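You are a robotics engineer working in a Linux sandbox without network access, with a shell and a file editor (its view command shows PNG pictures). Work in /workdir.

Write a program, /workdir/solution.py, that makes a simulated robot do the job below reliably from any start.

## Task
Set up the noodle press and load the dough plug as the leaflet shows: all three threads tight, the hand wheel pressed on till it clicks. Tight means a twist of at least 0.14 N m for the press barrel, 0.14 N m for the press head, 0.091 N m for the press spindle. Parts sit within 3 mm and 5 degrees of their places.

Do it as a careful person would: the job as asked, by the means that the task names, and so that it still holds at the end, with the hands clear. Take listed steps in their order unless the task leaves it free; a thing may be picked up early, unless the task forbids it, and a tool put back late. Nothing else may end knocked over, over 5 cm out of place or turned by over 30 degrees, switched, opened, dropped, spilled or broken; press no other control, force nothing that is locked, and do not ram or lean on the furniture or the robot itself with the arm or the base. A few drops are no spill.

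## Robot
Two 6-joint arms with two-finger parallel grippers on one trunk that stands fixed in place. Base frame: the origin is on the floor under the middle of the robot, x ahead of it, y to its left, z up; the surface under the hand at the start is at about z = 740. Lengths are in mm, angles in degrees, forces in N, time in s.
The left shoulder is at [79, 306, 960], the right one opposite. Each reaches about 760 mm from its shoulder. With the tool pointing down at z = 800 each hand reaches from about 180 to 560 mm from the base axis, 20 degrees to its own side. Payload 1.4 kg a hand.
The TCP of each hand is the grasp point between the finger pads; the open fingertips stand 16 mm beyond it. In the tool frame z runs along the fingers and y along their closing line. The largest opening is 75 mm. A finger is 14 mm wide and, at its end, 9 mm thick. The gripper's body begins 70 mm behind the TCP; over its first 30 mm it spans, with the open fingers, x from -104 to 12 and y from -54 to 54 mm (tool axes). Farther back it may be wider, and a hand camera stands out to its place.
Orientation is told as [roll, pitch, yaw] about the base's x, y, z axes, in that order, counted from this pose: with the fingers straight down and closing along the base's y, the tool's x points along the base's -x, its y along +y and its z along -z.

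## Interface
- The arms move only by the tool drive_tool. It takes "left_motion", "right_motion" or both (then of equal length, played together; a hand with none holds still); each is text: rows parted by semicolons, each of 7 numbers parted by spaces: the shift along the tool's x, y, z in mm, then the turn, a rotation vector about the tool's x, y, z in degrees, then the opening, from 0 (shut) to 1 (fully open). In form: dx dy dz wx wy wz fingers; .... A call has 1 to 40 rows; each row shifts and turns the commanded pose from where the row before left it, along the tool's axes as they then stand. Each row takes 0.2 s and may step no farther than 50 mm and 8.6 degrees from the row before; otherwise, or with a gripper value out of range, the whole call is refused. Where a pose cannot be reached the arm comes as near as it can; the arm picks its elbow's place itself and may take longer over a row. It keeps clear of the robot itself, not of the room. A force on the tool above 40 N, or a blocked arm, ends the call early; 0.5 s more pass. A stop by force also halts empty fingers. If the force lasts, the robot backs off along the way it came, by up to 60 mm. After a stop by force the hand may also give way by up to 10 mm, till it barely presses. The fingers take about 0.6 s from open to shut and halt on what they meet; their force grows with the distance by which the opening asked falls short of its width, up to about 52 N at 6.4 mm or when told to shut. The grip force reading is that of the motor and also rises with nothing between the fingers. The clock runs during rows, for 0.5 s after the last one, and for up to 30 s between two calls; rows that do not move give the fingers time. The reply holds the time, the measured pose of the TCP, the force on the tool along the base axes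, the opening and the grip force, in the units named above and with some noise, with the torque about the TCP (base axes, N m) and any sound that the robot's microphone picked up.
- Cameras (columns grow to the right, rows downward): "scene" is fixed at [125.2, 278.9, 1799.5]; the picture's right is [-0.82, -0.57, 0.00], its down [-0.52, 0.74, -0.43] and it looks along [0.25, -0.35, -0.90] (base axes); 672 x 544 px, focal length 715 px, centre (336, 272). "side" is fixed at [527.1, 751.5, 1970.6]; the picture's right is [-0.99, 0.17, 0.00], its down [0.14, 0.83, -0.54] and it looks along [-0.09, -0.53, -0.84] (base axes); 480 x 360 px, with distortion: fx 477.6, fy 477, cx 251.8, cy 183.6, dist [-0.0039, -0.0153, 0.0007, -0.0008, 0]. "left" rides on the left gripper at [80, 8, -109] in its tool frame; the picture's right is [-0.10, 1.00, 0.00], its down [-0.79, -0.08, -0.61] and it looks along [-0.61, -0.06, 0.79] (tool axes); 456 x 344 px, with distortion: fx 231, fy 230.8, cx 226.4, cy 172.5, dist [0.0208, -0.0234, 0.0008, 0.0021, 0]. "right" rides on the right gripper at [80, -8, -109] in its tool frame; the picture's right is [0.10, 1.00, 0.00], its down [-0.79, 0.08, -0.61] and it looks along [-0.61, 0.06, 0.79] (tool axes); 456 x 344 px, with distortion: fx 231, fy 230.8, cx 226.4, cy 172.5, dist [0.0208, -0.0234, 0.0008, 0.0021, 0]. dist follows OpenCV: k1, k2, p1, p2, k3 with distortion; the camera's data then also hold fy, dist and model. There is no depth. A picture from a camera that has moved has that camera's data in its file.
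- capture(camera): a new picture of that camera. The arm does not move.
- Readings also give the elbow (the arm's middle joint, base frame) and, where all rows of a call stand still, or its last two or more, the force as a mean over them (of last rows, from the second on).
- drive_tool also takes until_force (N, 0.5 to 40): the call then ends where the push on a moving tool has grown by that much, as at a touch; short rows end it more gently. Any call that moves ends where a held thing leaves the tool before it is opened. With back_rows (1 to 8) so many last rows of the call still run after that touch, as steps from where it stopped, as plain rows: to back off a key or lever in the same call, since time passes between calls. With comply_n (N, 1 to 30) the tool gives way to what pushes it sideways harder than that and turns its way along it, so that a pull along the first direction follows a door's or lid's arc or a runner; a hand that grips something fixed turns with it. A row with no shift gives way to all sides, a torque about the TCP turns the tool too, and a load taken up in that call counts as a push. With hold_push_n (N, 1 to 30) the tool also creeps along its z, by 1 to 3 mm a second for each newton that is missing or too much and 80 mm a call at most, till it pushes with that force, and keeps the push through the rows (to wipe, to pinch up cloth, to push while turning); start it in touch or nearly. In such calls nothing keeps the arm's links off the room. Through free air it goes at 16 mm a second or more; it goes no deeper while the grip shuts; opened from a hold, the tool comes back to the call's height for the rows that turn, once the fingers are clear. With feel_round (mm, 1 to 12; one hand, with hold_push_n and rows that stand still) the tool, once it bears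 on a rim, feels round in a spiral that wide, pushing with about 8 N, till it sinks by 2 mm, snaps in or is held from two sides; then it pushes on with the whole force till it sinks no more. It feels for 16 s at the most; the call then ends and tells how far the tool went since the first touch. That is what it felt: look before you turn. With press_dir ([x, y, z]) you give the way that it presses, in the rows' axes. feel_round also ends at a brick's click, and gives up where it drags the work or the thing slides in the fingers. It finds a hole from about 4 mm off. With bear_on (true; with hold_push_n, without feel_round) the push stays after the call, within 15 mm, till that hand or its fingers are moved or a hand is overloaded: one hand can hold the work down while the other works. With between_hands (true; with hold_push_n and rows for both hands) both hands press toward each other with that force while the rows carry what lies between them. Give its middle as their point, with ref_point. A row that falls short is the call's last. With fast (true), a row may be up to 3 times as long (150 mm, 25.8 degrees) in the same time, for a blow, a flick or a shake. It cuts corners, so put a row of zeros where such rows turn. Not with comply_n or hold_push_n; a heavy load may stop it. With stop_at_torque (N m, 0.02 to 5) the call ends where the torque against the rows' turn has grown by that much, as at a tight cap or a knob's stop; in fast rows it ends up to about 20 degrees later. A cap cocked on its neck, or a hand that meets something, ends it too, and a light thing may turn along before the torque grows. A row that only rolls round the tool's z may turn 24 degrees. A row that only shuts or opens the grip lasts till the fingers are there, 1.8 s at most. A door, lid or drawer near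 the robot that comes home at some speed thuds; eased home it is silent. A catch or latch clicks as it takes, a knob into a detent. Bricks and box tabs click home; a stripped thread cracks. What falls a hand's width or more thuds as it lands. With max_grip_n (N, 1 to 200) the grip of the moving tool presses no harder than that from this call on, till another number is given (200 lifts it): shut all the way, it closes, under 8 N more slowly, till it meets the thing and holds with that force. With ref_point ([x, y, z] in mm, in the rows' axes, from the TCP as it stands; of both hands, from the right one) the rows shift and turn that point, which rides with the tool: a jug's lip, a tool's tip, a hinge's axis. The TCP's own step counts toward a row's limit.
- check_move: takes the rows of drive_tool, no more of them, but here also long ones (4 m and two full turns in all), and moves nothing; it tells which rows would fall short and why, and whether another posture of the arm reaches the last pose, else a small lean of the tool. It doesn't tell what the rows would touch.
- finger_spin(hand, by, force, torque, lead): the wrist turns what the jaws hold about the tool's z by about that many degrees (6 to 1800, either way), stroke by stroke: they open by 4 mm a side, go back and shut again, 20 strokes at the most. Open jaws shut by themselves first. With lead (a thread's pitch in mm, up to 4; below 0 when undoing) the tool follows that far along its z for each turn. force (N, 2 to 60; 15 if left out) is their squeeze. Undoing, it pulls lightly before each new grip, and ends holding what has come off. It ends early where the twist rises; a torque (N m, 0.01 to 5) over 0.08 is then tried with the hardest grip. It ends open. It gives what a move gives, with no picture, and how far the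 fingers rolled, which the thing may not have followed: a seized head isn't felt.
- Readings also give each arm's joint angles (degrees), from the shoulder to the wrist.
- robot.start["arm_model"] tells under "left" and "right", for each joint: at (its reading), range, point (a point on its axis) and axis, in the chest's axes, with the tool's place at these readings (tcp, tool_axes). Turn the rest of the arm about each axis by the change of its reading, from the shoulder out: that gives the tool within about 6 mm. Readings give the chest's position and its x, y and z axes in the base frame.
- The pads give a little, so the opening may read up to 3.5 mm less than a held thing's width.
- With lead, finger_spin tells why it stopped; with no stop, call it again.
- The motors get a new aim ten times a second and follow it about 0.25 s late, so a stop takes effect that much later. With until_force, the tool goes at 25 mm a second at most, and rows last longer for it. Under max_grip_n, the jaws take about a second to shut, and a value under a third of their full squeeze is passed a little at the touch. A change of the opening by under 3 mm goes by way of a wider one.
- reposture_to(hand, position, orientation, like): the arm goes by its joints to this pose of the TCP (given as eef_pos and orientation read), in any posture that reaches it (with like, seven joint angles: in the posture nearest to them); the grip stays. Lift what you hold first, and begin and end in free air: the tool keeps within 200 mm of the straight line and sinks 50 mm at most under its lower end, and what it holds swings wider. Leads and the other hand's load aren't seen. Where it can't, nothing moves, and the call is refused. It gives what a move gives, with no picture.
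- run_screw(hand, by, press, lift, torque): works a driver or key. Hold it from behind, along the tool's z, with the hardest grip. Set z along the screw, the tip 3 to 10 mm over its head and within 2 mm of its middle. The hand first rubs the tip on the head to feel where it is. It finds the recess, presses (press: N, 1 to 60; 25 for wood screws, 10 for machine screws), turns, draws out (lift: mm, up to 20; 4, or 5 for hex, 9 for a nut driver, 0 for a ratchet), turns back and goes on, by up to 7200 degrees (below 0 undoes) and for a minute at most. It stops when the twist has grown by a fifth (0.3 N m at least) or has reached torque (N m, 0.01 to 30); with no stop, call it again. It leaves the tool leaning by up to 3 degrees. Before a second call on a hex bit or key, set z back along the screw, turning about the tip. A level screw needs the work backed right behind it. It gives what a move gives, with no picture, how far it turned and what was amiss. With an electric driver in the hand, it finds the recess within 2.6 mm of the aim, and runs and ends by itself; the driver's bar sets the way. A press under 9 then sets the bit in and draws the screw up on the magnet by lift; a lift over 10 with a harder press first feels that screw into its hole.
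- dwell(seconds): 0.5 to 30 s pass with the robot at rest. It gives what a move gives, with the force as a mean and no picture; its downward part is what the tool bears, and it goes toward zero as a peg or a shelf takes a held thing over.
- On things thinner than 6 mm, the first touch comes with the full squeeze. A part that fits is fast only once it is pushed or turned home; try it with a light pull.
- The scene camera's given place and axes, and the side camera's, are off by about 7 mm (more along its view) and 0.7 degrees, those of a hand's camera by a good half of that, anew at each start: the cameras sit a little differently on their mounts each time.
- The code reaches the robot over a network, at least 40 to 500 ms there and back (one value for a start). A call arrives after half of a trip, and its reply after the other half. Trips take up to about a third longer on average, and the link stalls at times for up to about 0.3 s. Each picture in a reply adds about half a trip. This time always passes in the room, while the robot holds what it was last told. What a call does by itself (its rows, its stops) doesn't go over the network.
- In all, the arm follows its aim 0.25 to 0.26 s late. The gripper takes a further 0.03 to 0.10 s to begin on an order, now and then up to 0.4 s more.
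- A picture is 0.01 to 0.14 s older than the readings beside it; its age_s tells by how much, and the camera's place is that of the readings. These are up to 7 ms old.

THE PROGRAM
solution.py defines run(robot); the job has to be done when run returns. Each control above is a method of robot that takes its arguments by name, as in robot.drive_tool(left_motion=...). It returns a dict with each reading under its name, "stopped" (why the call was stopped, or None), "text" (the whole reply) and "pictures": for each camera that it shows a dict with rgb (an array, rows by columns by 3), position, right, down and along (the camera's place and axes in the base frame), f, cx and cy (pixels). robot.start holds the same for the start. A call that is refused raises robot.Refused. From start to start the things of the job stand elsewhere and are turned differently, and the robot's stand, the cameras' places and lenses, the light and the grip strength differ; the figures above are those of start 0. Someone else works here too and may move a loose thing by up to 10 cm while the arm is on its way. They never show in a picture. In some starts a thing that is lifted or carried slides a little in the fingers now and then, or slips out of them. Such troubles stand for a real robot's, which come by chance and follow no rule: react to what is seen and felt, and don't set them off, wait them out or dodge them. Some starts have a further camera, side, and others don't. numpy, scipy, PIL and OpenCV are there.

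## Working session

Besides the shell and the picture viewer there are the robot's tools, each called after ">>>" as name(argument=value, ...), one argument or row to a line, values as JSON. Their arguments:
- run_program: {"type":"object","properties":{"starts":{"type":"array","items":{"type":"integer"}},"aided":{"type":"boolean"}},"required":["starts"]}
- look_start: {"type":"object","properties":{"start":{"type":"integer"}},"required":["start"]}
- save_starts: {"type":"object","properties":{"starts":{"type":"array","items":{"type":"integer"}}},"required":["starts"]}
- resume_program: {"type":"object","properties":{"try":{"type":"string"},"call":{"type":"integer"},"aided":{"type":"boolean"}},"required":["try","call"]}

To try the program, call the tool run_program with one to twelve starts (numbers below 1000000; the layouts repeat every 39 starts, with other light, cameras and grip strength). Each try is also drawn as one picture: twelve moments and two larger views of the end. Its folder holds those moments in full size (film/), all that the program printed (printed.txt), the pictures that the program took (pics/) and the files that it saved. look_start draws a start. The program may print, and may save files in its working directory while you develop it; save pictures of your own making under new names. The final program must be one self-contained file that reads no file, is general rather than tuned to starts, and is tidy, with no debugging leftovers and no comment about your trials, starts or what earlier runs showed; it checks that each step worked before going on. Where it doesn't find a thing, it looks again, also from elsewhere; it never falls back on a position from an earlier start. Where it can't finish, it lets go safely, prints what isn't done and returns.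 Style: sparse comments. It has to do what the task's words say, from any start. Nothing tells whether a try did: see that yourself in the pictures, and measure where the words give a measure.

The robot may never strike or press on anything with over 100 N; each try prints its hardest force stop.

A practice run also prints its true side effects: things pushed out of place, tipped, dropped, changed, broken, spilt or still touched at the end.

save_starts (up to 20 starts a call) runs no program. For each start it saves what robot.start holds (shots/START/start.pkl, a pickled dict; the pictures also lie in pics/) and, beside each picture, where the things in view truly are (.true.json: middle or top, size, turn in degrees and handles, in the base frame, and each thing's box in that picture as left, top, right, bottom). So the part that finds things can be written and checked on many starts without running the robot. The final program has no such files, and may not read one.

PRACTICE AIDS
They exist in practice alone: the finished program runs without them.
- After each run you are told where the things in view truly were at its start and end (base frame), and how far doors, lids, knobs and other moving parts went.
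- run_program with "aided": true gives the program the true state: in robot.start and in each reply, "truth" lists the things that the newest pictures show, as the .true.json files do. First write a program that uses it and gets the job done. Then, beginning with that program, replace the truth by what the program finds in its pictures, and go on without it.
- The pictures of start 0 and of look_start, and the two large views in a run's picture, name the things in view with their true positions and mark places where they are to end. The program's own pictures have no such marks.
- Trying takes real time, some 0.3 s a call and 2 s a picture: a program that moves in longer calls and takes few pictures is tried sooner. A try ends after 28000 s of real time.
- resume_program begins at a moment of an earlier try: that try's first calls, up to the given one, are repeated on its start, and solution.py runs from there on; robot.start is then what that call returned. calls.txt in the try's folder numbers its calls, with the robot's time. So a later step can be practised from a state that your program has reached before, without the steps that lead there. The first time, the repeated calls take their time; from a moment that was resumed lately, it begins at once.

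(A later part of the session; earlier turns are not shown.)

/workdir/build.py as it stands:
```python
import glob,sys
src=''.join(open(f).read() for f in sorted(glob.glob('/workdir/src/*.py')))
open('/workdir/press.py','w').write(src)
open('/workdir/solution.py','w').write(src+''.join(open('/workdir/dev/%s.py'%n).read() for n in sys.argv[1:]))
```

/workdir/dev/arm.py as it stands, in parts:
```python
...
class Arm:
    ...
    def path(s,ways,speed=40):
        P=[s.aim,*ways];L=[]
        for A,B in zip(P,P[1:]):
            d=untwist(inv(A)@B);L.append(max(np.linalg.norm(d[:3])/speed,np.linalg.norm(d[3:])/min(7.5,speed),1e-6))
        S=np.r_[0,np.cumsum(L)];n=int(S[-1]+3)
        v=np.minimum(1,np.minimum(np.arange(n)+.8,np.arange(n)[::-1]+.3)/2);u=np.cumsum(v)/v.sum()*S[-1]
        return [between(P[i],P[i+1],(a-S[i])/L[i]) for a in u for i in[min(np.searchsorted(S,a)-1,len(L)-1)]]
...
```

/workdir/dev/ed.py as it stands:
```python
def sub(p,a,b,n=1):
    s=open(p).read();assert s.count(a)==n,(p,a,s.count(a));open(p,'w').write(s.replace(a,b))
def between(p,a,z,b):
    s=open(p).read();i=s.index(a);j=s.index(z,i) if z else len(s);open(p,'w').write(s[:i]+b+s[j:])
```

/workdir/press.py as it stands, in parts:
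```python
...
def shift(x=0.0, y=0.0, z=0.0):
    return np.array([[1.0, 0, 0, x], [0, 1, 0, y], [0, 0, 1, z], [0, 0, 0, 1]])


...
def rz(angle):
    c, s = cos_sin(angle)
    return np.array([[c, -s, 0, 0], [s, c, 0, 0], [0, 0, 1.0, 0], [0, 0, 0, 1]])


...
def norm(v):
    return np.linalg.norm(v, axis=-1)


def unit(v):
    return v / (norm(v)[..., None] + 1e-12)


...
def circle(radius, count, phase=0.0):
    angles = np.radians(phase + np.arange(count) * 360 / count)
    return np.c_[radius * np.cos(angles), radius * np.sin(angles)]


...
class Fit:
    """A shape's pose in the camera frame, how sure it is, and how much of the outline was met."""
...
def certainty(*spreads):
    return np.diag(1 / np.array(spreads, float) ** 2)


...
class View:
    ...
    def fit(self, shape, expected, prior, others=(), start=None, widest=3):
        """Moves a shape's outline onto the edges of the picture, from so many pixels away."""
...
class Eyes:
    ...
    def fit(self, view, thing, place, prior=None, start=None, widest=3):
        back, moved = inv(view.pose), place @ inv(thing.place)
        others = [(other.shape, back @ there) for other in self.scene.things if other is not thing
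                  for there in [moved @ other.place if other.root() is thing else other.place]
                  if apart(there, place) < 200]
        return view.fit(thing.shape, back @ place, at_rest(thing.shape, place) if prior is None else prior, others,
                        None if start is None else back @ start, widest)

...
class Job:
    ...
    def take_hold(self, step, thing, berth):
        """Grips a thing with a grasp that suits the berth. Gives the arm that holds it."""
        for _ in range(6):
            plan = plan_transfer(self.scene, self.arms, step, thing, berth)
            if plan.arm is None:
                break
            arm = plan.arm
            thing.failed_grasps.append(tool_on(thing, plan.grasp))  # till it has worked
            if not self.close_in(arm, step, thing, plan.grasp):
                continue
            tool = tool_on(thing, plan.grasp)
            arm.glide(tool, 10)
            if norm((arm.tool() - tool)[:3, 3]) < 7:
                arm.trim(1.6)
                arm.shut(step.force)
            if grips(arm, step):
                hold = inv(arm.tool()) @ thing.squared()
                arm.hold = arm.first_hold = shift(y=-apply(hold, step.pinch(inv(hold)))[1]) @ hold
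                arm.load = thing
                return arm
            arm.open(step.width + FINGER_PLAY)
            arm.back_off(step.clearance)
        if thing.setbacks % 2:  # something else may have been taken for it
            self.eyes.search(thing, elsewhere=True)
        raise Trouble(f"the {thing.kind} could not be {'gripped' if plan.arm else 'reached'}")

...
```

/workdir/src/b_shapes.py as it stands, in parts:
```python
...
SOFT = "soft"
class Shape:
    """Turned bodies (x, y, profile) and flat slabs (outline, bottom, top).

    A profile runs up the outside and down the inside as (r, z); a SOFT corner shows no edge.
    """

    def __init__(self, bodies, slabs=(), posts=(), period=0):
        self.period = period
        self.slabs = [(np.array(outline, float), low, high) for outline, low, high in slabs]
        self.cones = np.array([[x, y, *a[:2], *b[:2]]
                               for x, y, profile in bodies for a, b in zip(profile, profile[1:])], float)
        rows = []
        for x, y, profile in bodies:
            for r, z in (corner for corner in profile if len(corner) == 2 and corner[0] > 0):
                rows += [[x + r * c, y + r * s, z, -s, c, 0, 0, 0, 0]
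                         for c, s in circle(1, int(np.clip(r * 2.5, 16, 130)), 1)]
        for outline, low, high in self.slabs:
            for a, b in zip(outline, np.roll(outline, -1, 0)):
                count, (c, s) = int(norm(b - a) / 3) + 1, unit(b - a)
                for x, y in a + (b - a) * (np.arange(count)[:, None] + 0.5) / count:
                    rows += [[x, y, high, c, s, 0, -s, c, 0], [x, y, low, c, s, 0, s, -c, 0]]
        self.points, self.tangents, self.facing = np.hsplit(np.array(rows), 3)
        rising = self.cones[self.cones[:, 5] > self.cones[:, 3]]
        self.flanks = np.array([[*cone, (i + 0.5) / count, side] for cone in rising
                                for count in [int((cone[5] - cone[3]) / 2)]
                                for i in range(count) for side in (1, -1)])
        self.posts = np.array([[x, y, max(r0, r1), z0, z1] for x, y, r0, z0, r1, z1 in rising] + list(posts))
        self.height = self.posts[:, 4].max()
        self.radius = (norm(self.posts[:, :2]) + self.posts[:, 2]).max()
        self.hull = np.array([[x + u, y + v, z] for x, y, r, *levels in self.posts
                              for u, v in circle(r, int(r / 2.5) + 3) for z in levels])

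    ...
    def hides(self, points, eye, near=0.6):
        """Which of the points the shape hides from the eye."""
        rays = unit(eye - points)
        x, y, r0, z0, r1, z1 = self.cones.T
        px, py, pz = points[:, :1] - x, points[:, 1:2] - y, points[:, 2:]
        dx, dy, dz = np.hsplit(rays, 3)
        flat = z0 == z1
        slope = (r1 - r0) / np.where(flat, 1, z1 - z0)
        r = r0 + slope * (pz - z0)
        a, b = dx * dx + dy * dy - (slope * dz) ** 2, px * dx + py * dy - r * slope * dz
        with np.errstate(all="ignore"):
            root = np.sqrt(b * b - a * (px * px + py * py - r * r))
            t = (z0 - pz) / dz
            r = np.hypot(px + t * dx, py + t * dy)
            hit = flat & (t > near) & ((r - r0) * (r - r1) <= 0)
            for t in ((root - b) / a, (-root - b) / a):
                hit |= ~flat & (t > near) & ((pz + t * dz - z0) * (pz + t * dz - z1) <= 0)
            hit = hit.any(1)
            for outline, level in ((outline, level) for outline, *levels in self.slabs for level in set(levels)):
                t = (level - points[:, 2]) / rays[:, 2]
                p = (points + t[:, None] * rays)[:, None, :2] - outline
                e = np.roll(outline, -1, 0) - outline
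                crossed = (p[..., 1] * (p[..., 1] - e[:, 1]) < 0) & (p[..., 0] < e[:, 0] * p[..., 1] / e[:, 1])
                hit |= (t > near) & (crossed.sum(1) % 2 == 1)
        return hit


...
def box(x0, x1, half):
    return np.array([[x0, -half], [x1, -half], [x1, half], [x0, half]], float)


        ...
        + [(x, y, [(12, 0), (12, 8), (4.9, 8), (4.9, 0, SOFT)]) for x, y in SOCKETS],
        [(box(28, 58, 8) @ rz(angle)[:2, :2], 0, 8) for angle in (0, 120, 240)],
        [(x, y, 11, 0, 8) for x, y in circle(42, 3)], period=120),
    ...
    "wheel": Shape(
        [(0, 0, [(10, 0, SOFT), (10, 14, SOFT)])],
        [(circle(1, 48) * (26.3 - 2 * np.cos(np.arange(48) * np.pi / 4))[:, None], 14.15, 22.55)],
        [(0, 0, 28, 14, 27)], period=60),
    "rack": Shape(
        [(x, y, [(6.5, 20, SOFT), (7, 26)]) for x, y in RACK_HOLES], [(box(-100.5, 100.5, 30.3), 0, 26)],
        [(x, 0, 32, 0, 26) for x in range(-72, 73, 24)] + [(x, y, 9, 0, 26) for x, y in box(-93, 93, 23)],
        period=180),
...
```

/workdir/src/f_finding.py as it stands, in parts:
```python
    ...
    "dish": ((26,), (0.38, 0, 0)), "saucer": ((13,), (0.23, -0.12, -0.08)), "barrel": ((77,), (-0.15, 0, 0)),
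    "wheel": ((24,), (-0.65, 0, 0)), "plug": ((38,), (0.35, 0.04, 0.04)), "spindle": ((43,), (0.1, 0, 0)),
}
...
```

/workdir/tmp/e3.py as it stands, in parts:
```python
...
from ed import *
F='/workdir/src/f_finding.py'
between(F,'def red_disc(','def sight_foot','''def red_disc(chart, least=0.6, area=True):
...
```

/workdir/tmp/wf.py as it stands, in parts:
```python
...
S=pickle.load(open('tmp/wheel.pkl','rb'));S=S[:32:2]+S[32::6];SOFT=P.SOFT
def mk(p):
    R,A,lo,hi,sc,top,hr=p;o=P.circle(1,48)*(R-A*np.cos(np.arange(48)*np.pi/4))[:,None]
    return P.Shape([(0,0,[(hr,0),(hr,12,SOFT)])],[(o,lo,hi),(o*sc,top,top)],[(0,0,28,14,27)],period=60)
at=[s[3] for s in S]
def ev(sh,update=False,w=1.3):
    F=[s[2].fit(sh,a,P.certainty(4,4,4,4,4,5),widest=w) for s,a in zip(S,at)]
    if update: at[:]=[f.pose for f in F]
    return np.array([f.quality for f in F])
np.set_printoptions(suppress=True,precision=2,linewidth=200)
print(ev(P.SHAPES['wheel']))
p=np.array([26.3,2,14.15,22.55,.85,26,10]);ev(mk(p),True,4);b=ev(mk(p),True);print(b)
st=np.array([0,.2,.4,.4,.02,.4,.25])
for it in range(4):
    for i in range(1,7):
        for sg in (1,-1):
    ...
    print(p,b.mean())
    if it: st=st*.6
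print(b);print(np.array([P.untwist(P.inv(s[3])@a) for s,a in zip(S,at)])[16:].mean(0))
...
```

View /workdir/tmp/m.png

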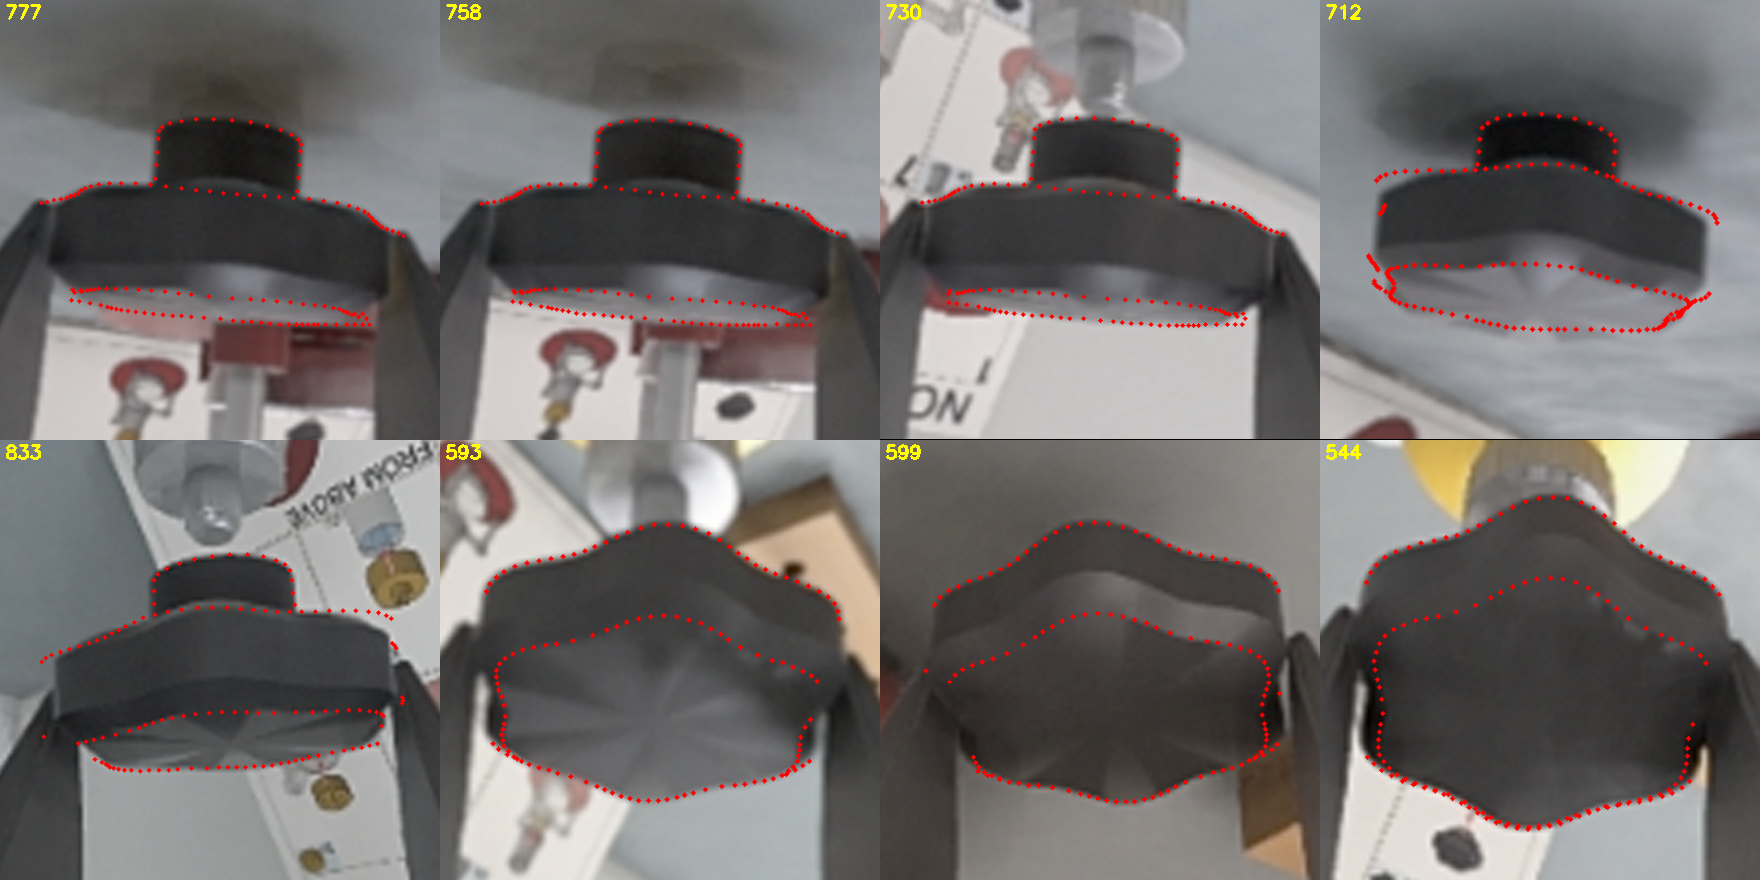

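```bash
cd /workdir && python - <<'E'
import sys;sys.path.insert(0,'dev')
from ed import *
B='src/b_shapes.py'
sub(B,'''    """Turned bodies (x, y, profile) and flat slabs (outline, bottom, top).
''','''    """Turned bodies (x, y, profile) and slabs (outline, its scale and z from the bottom up).
''')
sub(B,'''        self.slabs = [(np.array(outline, float), low, high) for outline, low, high in slabs]
''','''        self.sections = [(scale * outline, z) for outline, levels in slabs for scale, z in levels]
''')
between(B,'''        for outline, low, high in self.slabs:''','''        self.points, self.tangents''','''        for outline, levels in slabs:
            for a, b in zip(outline, np.roll(outline, -1, 0)):
                count, (c, s) = int(norm(b - a) / 3) + 1, unit(b - a)
                for share, ((k0, z0), (k1, z1)) in itertools.product(range(count), zip(levels, levels[1:])):
                    point, slope = a + (b - a) * (share + 0.5) / count, (k0 - k1) * (a @ [s, -c]) / (z1 - z0)
                    rows += [[*k1 * point, z1, c, s, 0, -s, c, -slope]] * (k1 <= k0)
                    rows += [[*k0 * point, z0, c, s, 0, s, -c, slope]] * (k0 <= k1)
''')
sub(B,'''            for outline, level in ((outline, level) for outline, *levels in self.slabs for level in set(levels)):
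''','''            for outline, level in self.sections:
''')
sub(B,"[(box(28, 58, 8) @ rz(angle)[:2, :2], 0, 8) for","[(box(28, 58, 8) @ rz(angle)[:2, :2], [(1, 0), (1, 8)]) for")
sub(B,"[(box(-100.5, 100.5, 30.3), 0, 26)],","\n        [(box(-100.5, 100.5, 30.3), [(1, 0), (1, 26)])],")
sub(B,"RACK_HOLES], \n","RACK_HOLES],\n")
sub(B,'''        [(0, 0, [(10, 0, SOFT), (10, 14, SOFT)])],
        [(circle(1, 48) * (26.3 - 2 * np.cos(np.arange(48) * np.pi / 4))[:, None], 14.15, 22.55)],
''','''        [(0, 0, [(10, 0), (10, 12, SOFT)])],
        [(circle(1, 48) * (26.3 - 2 * np.cos(np.arange(48) * np.pi / 4))[:, None],
          [(0.9, 12), (1, 14.15), (1, 22.55), (0.82, 26)])],
''')
sub('src/f_finding.py','"wheel": ((24,),','"wheel": ((23,),')
sub('tmp/wf.py','''    R,A,lo,hi,sc,top,hr=p;''','''    R,A,lo,hi,sc,top,hr,sb,bot=map(float,p);''')
sub('tmp/wf.py','[(o,lo,hi),(o*sc,top,top)]','[(o,[(sb,bot),(1,lo),(1,hi),(sc,top)])]')
sub('tmp/wf.py','.85,26,10]','.82,26,10,.9,12]');sub('tmp/wf.py','.4,.25])','.4,.25,.03,.5])');sub('tmp/wf.py','range(1,7)','range(1,9)');sub('tmp/wf.py','range(4)','range(6)');sub('tmp/wf.py','if it: st=st*.6','if it>1: st=st*.6')
E
python build.py hook trace wraps; python tmp/wf.py
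```

```text
[0.75 0.72 0.72 0.72 0.75 0.7  0.74 0.69 0.74 0.71 0.72 0.75 0.78 0.76 0.8  0.88 0.9  0.91 0.92 0.91 0.92 0.91 0.9  0.89 0.89 0.83 0.9  0.92 0.82 0.91 0.9  0.89]
[0.75 0.72 0.75 0.74 0.76 0.74 0.74 0.72 0.77 0.77 0.73 0.75 0.78 0.76 0.81 0.88 0.9  0.91 0.92 0.9  0.84 0.91 0.9  0.89 0.88 0.83 0.9  0.92 0.82 0.91 0.9  0.9 ]
[26.3   1.8  13.75 22.95  0.8  25.6  10.25  0.87 12.5 ] 0.8474946001777893
[26.3   2.   13.75 23.35  0.82 25.6  10.5   0.9  12.5 ] 0.8529749613229874
[26.3   2.   13.75 23.35  0.82 25.6  10.75  0.87 12.5 ] 0.8536869972876409
[26.3   1.88 13.75 23.11  0.83 25.84 10.75  0.89 12.5 ] 0.8576057251714977
[26.3   1.88 13.75 23.11  0.83 25.84 10.75  0.89 12.5 ] 0.8576057251714977
[26.3   1.88 13.75 23.11  0.83 25.84 10.75  0.89 12.61] 0.8576109623115837
[0.83 0.83 0.84 0.84 0.85 0.84 0.81 0.8  0.85 0.86 0.76 0.78 0.8  0.81 0.8  0.86 0.9  0.91 0.91 0.91 0.91 0.9  0.9  0.89 0.89 0.82 0.9  0.92 0.83 0.91 0.9  0.89]
[ 0.39 -0.18 -0.81  0.42  0.53  0.2 ]
```

View /workdir/tmp/m.png

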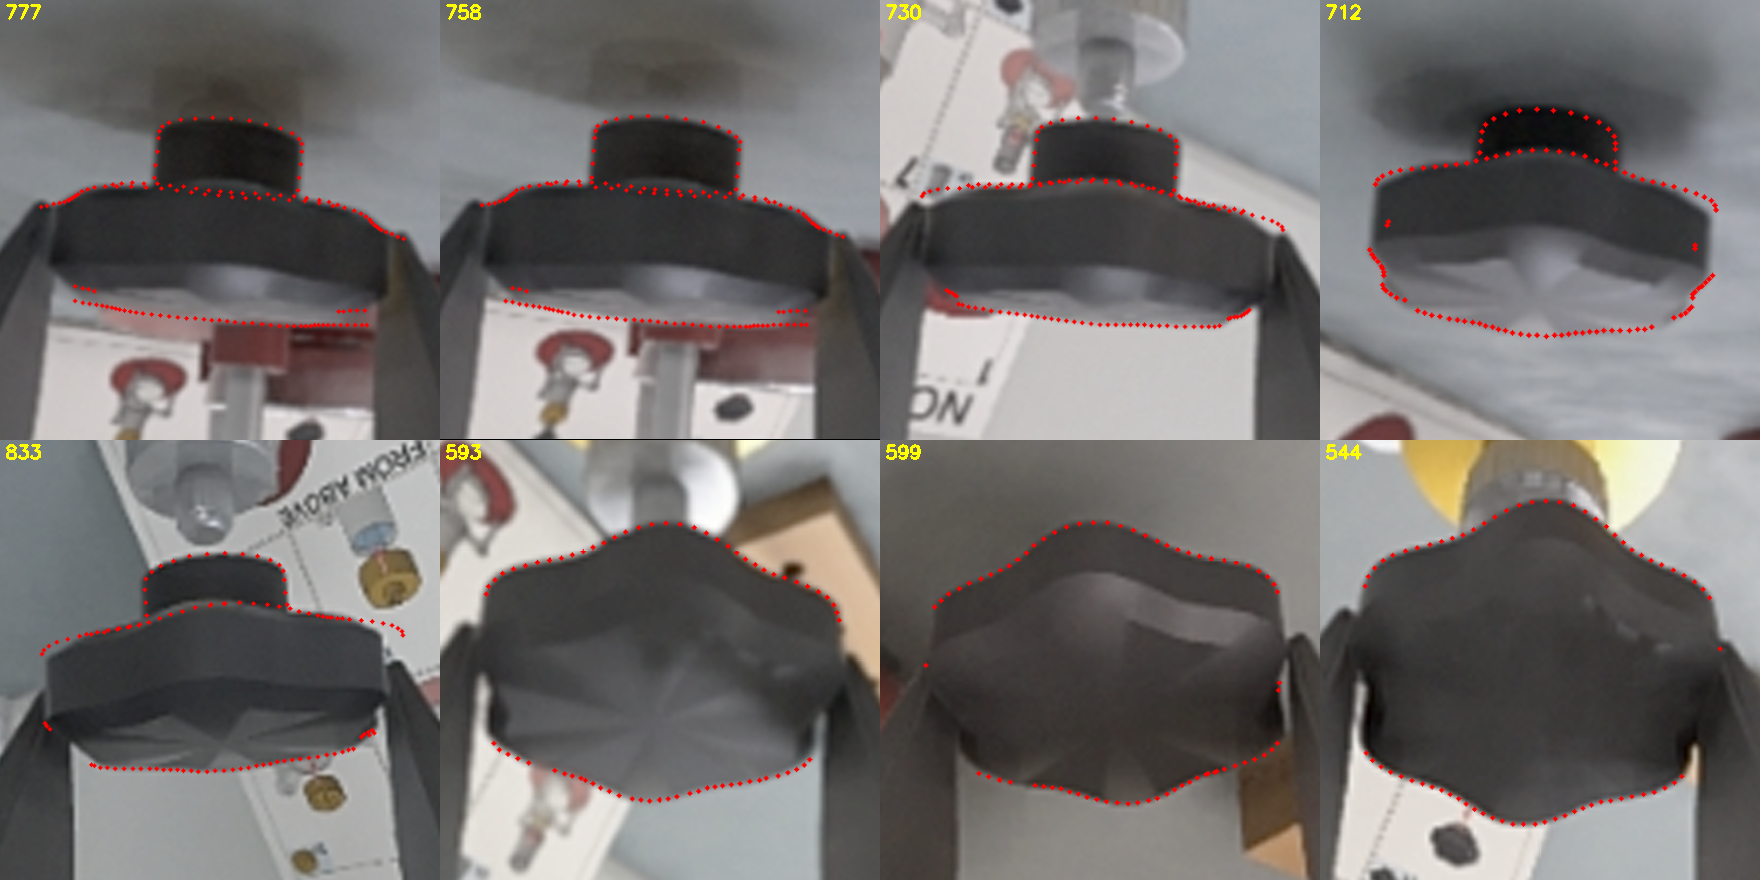

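```bash
cd /workdir && python - <<'E'
import sys;sys.path.insert(0,'dev')
from ed import *
sub('tmp/wf.py','''ev(mk(p),True,4);b=''','''multi(mk(p));b=''')
sub('tmp/wf.py','''np.set_printoptions''','''def multi(sh):
    for i,s in enumerate(S[:17]):
        at[i]=max((s[2].fit(sh,P.shift(*P.unit(at[i][:3,3])*d)@at[i]@P.rz(y),P.certainty(4,4,4,3,3,5),widest=4) for y in range(0,60,10) for d in (-8,0,8,16)),key=P.Fit.merit).pose
np.set_printoptions''')
sub('tmp/wf.py','''    if it>1:''','''    if it==1: multi(mk(p));b=ev(mk(p),True)
    if it>1:''')
E
python tmp/wf.py
```

```text
[0.75 0.72 0.72 0.72 0.75 0.7  0.74 0.69 0.74 0.71 0.72 0.75 0.78 0.76 0.8  0.88 0.9  0.91 0.92 0.91 0.92 0.91 0.9  0.89 0.89 0.83 0.9  0.92 0.82 0.91 0.9  0.89]
[0.76 0.77 0.77 0.77 0.78 0.76 0.75 0.75 0.77 0.78 0.73 0.76 0.77 0.76 0.81 0.88 0.91 0.91 0.92 0.91 0.92 0.91 0.9  0.89 0.89 0.83 0.9  0.92 0.82 0.91 0.9  0.89]
[26.3   1.8  14.15 22.95  0.82 26.   10.25  0.87 12.5 ] 0.8454166268095058
[26.3   1.6  13.75 23.35  0.84 26.   10.5   0.87 12.5 ] 0.855286625874742
[26.3   1.8  13.75 22.95  0.84 25.6  10.75  0.87 12.5 ] 0.8612135127800857
[26.3   1.68 13.75 22.71  0.84 25.6  10.75  0.87 12.5 ] 0.8627051896550173
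[26.3   1.68 13.75 22.71  0.84 25.6  10.75  0.87 12.5 ] 0.8627051896550173
[26.3   1.68 13.75 22.71  0.84 25.6  10.75  0.87 12.5 ] 0.8627051896550173
[0.82 0.83 0.86 0.86 0.85 0.83 0.84 0.81 0.86 0.86 0.77 0.79 0.82 0.85 0.8  0.87 0.9  0.91 0.91 0.91 0.91 0.9  0.9  0.89 0.88 0.82 0.9  0.91 0.83 0.91 0.9  0.9 ]
[-0.03  0.02 -0.13  0.39  0.49  0.18]
```

View /workdir/tmp/m.png

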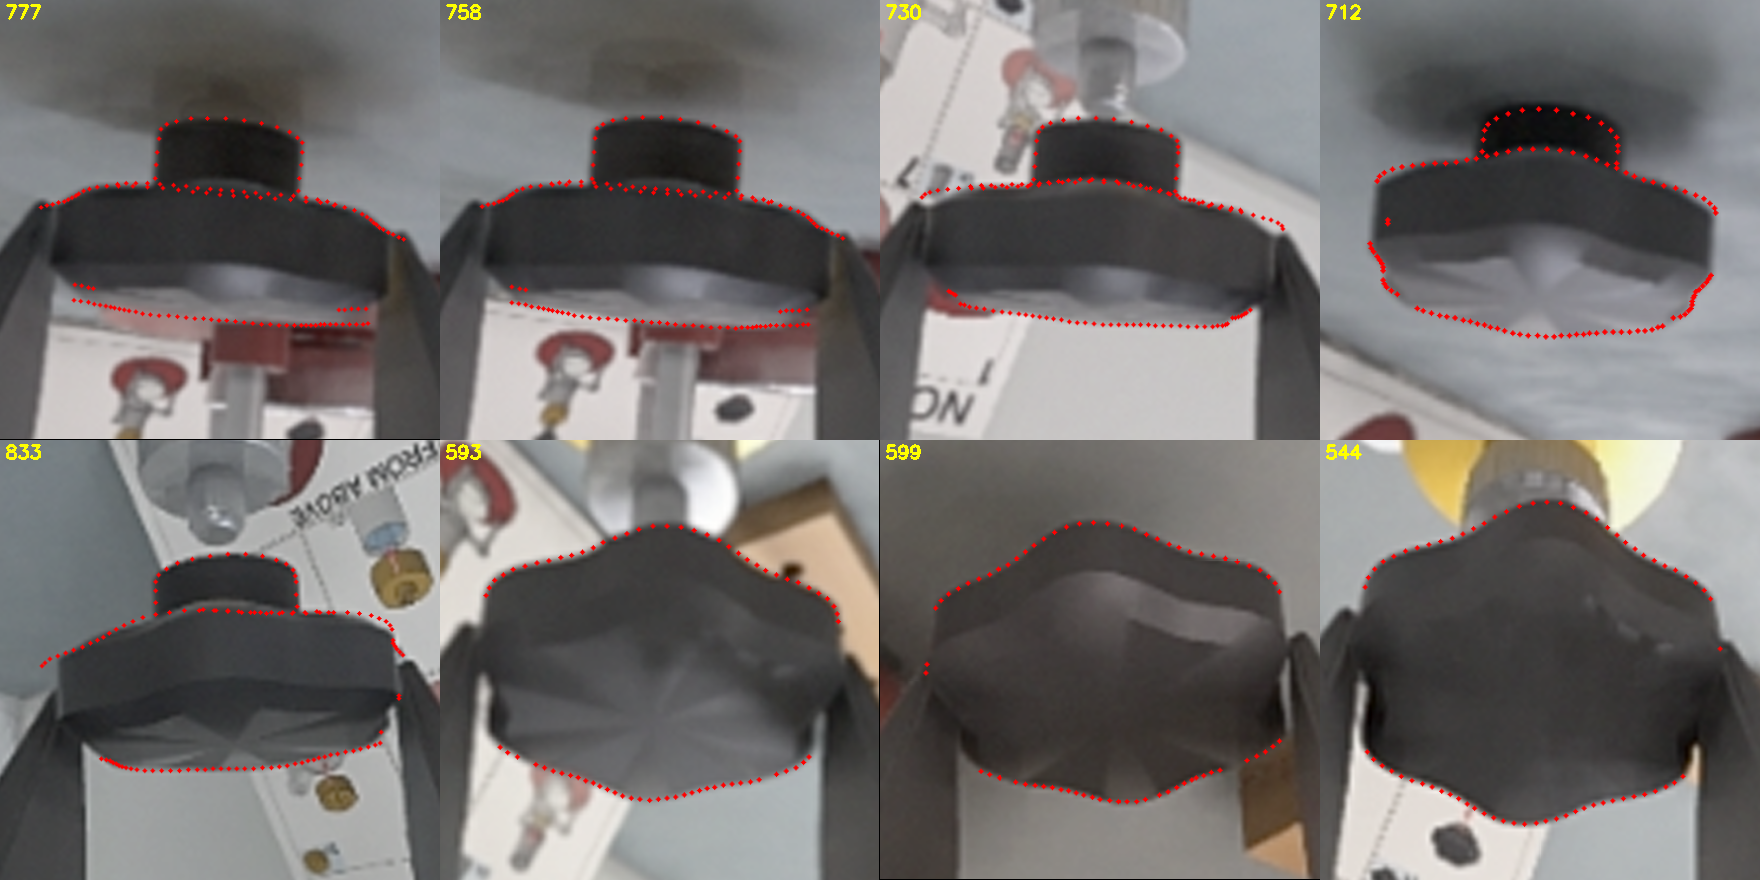

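```bash
cd /workdir && ls && wc -l src/*.py && cat src/b_shapes.py && cat dev/ed.py
```

```text
build.py
dev
mont.py
pics
press.py
runs
shots
solution.py
src
start0
tmp
trace.txt
  116 src/a_geometry.py
  126 src/b_shapes.py
  217 src/c_vision.py
  273 src/d_arm.py
  199 src/e_scene.py
  345 src/f_finding.py
  198 src/g_plan.py
  434 src/h_job.py
 1908 total
# Shapes

SOFT = "soft"


class Shape:
    """Turned bodies (x, y, profile) and slabs (outline, its scale and z from the bottom up).

    A profile runs up the outside and down the inside as (r, z); a SOFT corner shows no edge.
    """

    def __init__(self, bodies, slabs=(), posts=(), period=0):
        self.period = period
        self.sections = [(scale * outline, z) for outline, levels in slabs for scale, z in levels]
        self.cones = np.array([[x, y, *a[:2], *b[:2]]
                               for x, y, profile in bodies for a, b in zip(profile, profile[1:])], float)
        rows = []
        for x, y, profile in bodies:
            for r, z in (corner for corner in profile if len(corner) == 2 and corner[0] > 0):
                rows += [[x + r * c, y + r * s, z, -s, c, 0, 0, 0, 0]
                         for c, s in circle(1, int(np.clip(r * 2.5, 16, 130)), 1)]
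        for outline, levels in slabs:
            for a, b in zip(outline, np.roll(outline, -1, 0)):
                count, (c, s) = int(norm(b - a) / 3) + 1, unit(b - a)
                for share, ((k0, z0), (k1, z1)) in itertools.product(range(count), zip(levels, levels[1:])):
                    point, slope = a + (b - a) * (share + 0.5) / count, (k0 - k1) * (a @ [s, -c]) / (z1 - z0)
                    rows += [[*k1 * point, z1, c, s, 0, -s, c, -slope]] * (k1 <= k0)
                    rows += [[*k0 * point, z0, c, s, 0, s, -c, slope]] * (k0 <= k1)
        self.points, self.tangents, self.facing = np.hsplit(np.array(rows), 3)
        rising = self.cones[self.cones[:, 5] > self.cones[:, 3]]
        self.flanks = np.array([[*cone, (i + 0.5) / count, side] for cone in rising
                                for count in [int((cone[5] - cone[3]) / 2)]
                                for i in range(count) for side in (1, -1)])
        self.posts = np.array([[x, y, max(r0, r1), z0, z1] for x, y, r0, z0, r1, z1 in rising] + list(posts))
        self.height = self.posts[:, 4].max()
        self.radius = (norm(self.posts[:, :2]) + self.posts[:, 2]).max()
        self.hull = np.array([[x + u, y + v, z] for x, y, r, *levels in self.posts
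                              for u, v in circle(r, int(r / 2.5) + 3) for z in levels])

    def resting(self, tilt):
        """The pose in which the shape lies on the ground at this tilt, with its middle over the origin."""
        tilted = ry(tilt) @ shift(z=-self.height / 2)
        return shift(z=-apply(tilted, self.hull)[:, 2].min()) @ tilted

    def edges(self, eye):
        """Points and tangents of the corners and of the outline as seen from the eye."""
        x, y, r0, z0, r1, z1, share, side = self.flanks.T
        r, z = r0 + (r1 - r0) * share, z0 + (z1 - z0) * share
        graze = (r + (r1 - r0) / (z1 - z0) * (eye[2] - z)) / np.hypot(eye[0] - x, eye[1] - y)
        a = np.arctan2(eye[1] - y, eye[0] - x) + side * np.arccos(np.clip(graze, -1, 1))
        points = np.c_[x + r * np.cos(a), y + r * np.sin(a), z]
        tangents = unit(np.c_[(r1 - r0) * np.cos(a), (r1 - r0) * np.sin(a), z1 - z0])
        shown = np.r_[((eye - self.points) * self.facing).sum(1) >= 0, abs(graze) < 0.9]
        return np.vstack([self.points, points])[shown], np.vstack([self.tangents, tangents])[shown]

    def hides(self, points, eye, near=0.6):
        """Which of the points the shape hides from the eye."""
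        rays = unit(eye - points)
        x, y, r0, z0, r1, z1 = self.cones.T
        px, py, pz = points[:, :1] - x, points[:, 1:2] - y, points[:, 2:]
        dx, dy, dz = np.hsplit(rays, 3)
        flat = z0 == z1
        slope = (r1 - r0) / np.where(flat, 1, z1 - z0)
        r = r0 + slope * (pz - z0)
        a, b = dx * dx + dy * dy - (slope * dz) ** 2, px * dx + py * dy - r * slope * dz
        with np.errstate(all="ignore"):
            root = np.sqrt(b * b - a * (px * px + py * py - r * r))
            t = (z0 - pz) / dz
            r = np.hypot(px + t * dx, py + t * dy)
            hit = flat & (t > near) & ((r - r0) * (r - r1) <= 0)
            for t in ((root - b) / a, (-root - b) / a):
                hit |= ~flat & (t > near) & ((pz + t * dz - z0) * (pz + t * dz - z1) <= 0)
            hit = hit.any(1)
            for outline, level in self.sections:
                t = (level - points[:, 2]) / rays[:, 2]
                p = (points + t[:, None] * rays)[:, None, :2] - outline
                e = np.roll(outline, -1, 0) - outline
                crossed = (p[..., 1] * (p[..., 1] - e[:, 1]) < 0) & (p[..., 0] < e[:, 0] * p[..., 1] / e[:, 1])
                hit |= (t > near) & (crossed.sum(1) % 2 == 1)
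        return hit


def turned(*profile):
    return Shape([(0, 0, profile)])


def box(x0, x1, half):
    return np.array([[x0, -half], [x1, -half], [x1, half], [x0, half]], float)


SOCKETS = circle(66, 3)
RACK_HOLES = np.array([[-75, 0], [-25, 0], [25, 0], [75, 0]])
SHAPES = {
    "foot": Shape(
        [(0, 0, [(85, 0, SOFT), (85, 12), (83, 14), (36, 14), (36, 18), (32.5, 18), (32.5, 14), (0, 14)])]
        + [(x, y, [(11.7, 14), (11.7, 32), (7.8, 32, SOFT), (6.3, 30.6), (6.3, 14, SOFT)]) for x, y in SOCKETS],
        period=120),
    "dish": turned((31, 0), (40.8, 12.6), (45.6, 27.7), (43, 27.5, SOFT), (38.5, 13.9, SOFT), (28.2, 5.3), (0, 5.3)),
    "leg": turned((0, 0), (6, 0), (6, 76), (4.4, 76, SOFT), (4.4, 83, SOFT), (2, 89), (0, 89)),
    "cradle": Shape(
        [(0, 0, [(30, 0), (30, 8), (24.8, 8, SOFT), (24.8, 17), (21.5, 17), (21.5, 7.5, SOFT), (16.8, 7.5),
                 (16.8, 0, SOFT)])]
        + [(x, y, [(12, 0), (12, 8), (4.9, 8), (4.9, 0, SOFT)]) for x, y in SOCKETS],
        [(box(28, 58, 8) @ rz(angle)[:2, :2], [(1, 0), (1, 8)]) for angle in (0, 120, 240)],
        [(x, y, 11, 0, 8) for x, y in circle(42, 3)], period=120),
    "die": turned((0, 0), (20, 0, SOFT), (21, 1), (21, 17), (20, 18, SOFT), (0, 18)),
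    "barrel": turned((29, 0), (29, 15), (24.5, 15), (24.5, 77), (21.6, 77), (21.6, 5, SOFT)),
    "plug": turned((0, 0), (17, 0, SOFT), (19, 4), (19, 36), (15, 40), (0, 40)),
    "piston": turned((0, 0), (21, 0), (21, 11), (9, 11), (9, 28.5), (0, 30)),
    "head": turned((29, 0), (29, 24.2), (11, 24.2), (11, 34), (6.4, 34), (5.1, 32.5), (5.1, 20, SOFT)),
    "spindle": turned((0, 0), (4.6, 0), (4.6, 29, SOFT), (13, 29), (13, 43), (4.45, 43), (4.45, 51, SOFT),
                      (3.2, 55), (0, 55)),
    "wheel": Shape(
        [(0, 0, [(10, 0), (10, 12, SOFT)])],
        [(circle(1, 48) * (26.3 - 2 * np.cos(np.arange(48) * np.pi / 4))[:, None],
          [(0.9, 12), (1, 14.15), (1, 22.55), (0.82, 26)])],
        [(0, 0, 28, 14, 27)], period=60),
    "rack": Shape(
        [(x, y, [(6.5, 20, SOFT), (7, 26)]) for x, y in RACK_HOLES],
        [(box(-100.5, 100.5, 30.3), [(1, 0), (1, 26)])],
        [(x, 0, 32, 0, 26) for x in range(-72, 73, 24)] + [(x, y, 9, 0, 26) for x, y in box(-93, 93, 23)],
        period=180),
    "saucer": turned((30, 0, SOFT), (50, 14), (32, 4, SOFT), (0, 4)),
}


def sub(p,a,b,n=1):
    s=open(p).read();assert s.count(a)==n,(p,a,s.count(a));open(p,'w').write(s.replace(a,b))
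def between(p,a,z,b):
    s=open(p).read();i=s.index(a);j=s.index(z,i) if z else len(s);open(p,'w').write(s[:i]+b+s[j:])
```

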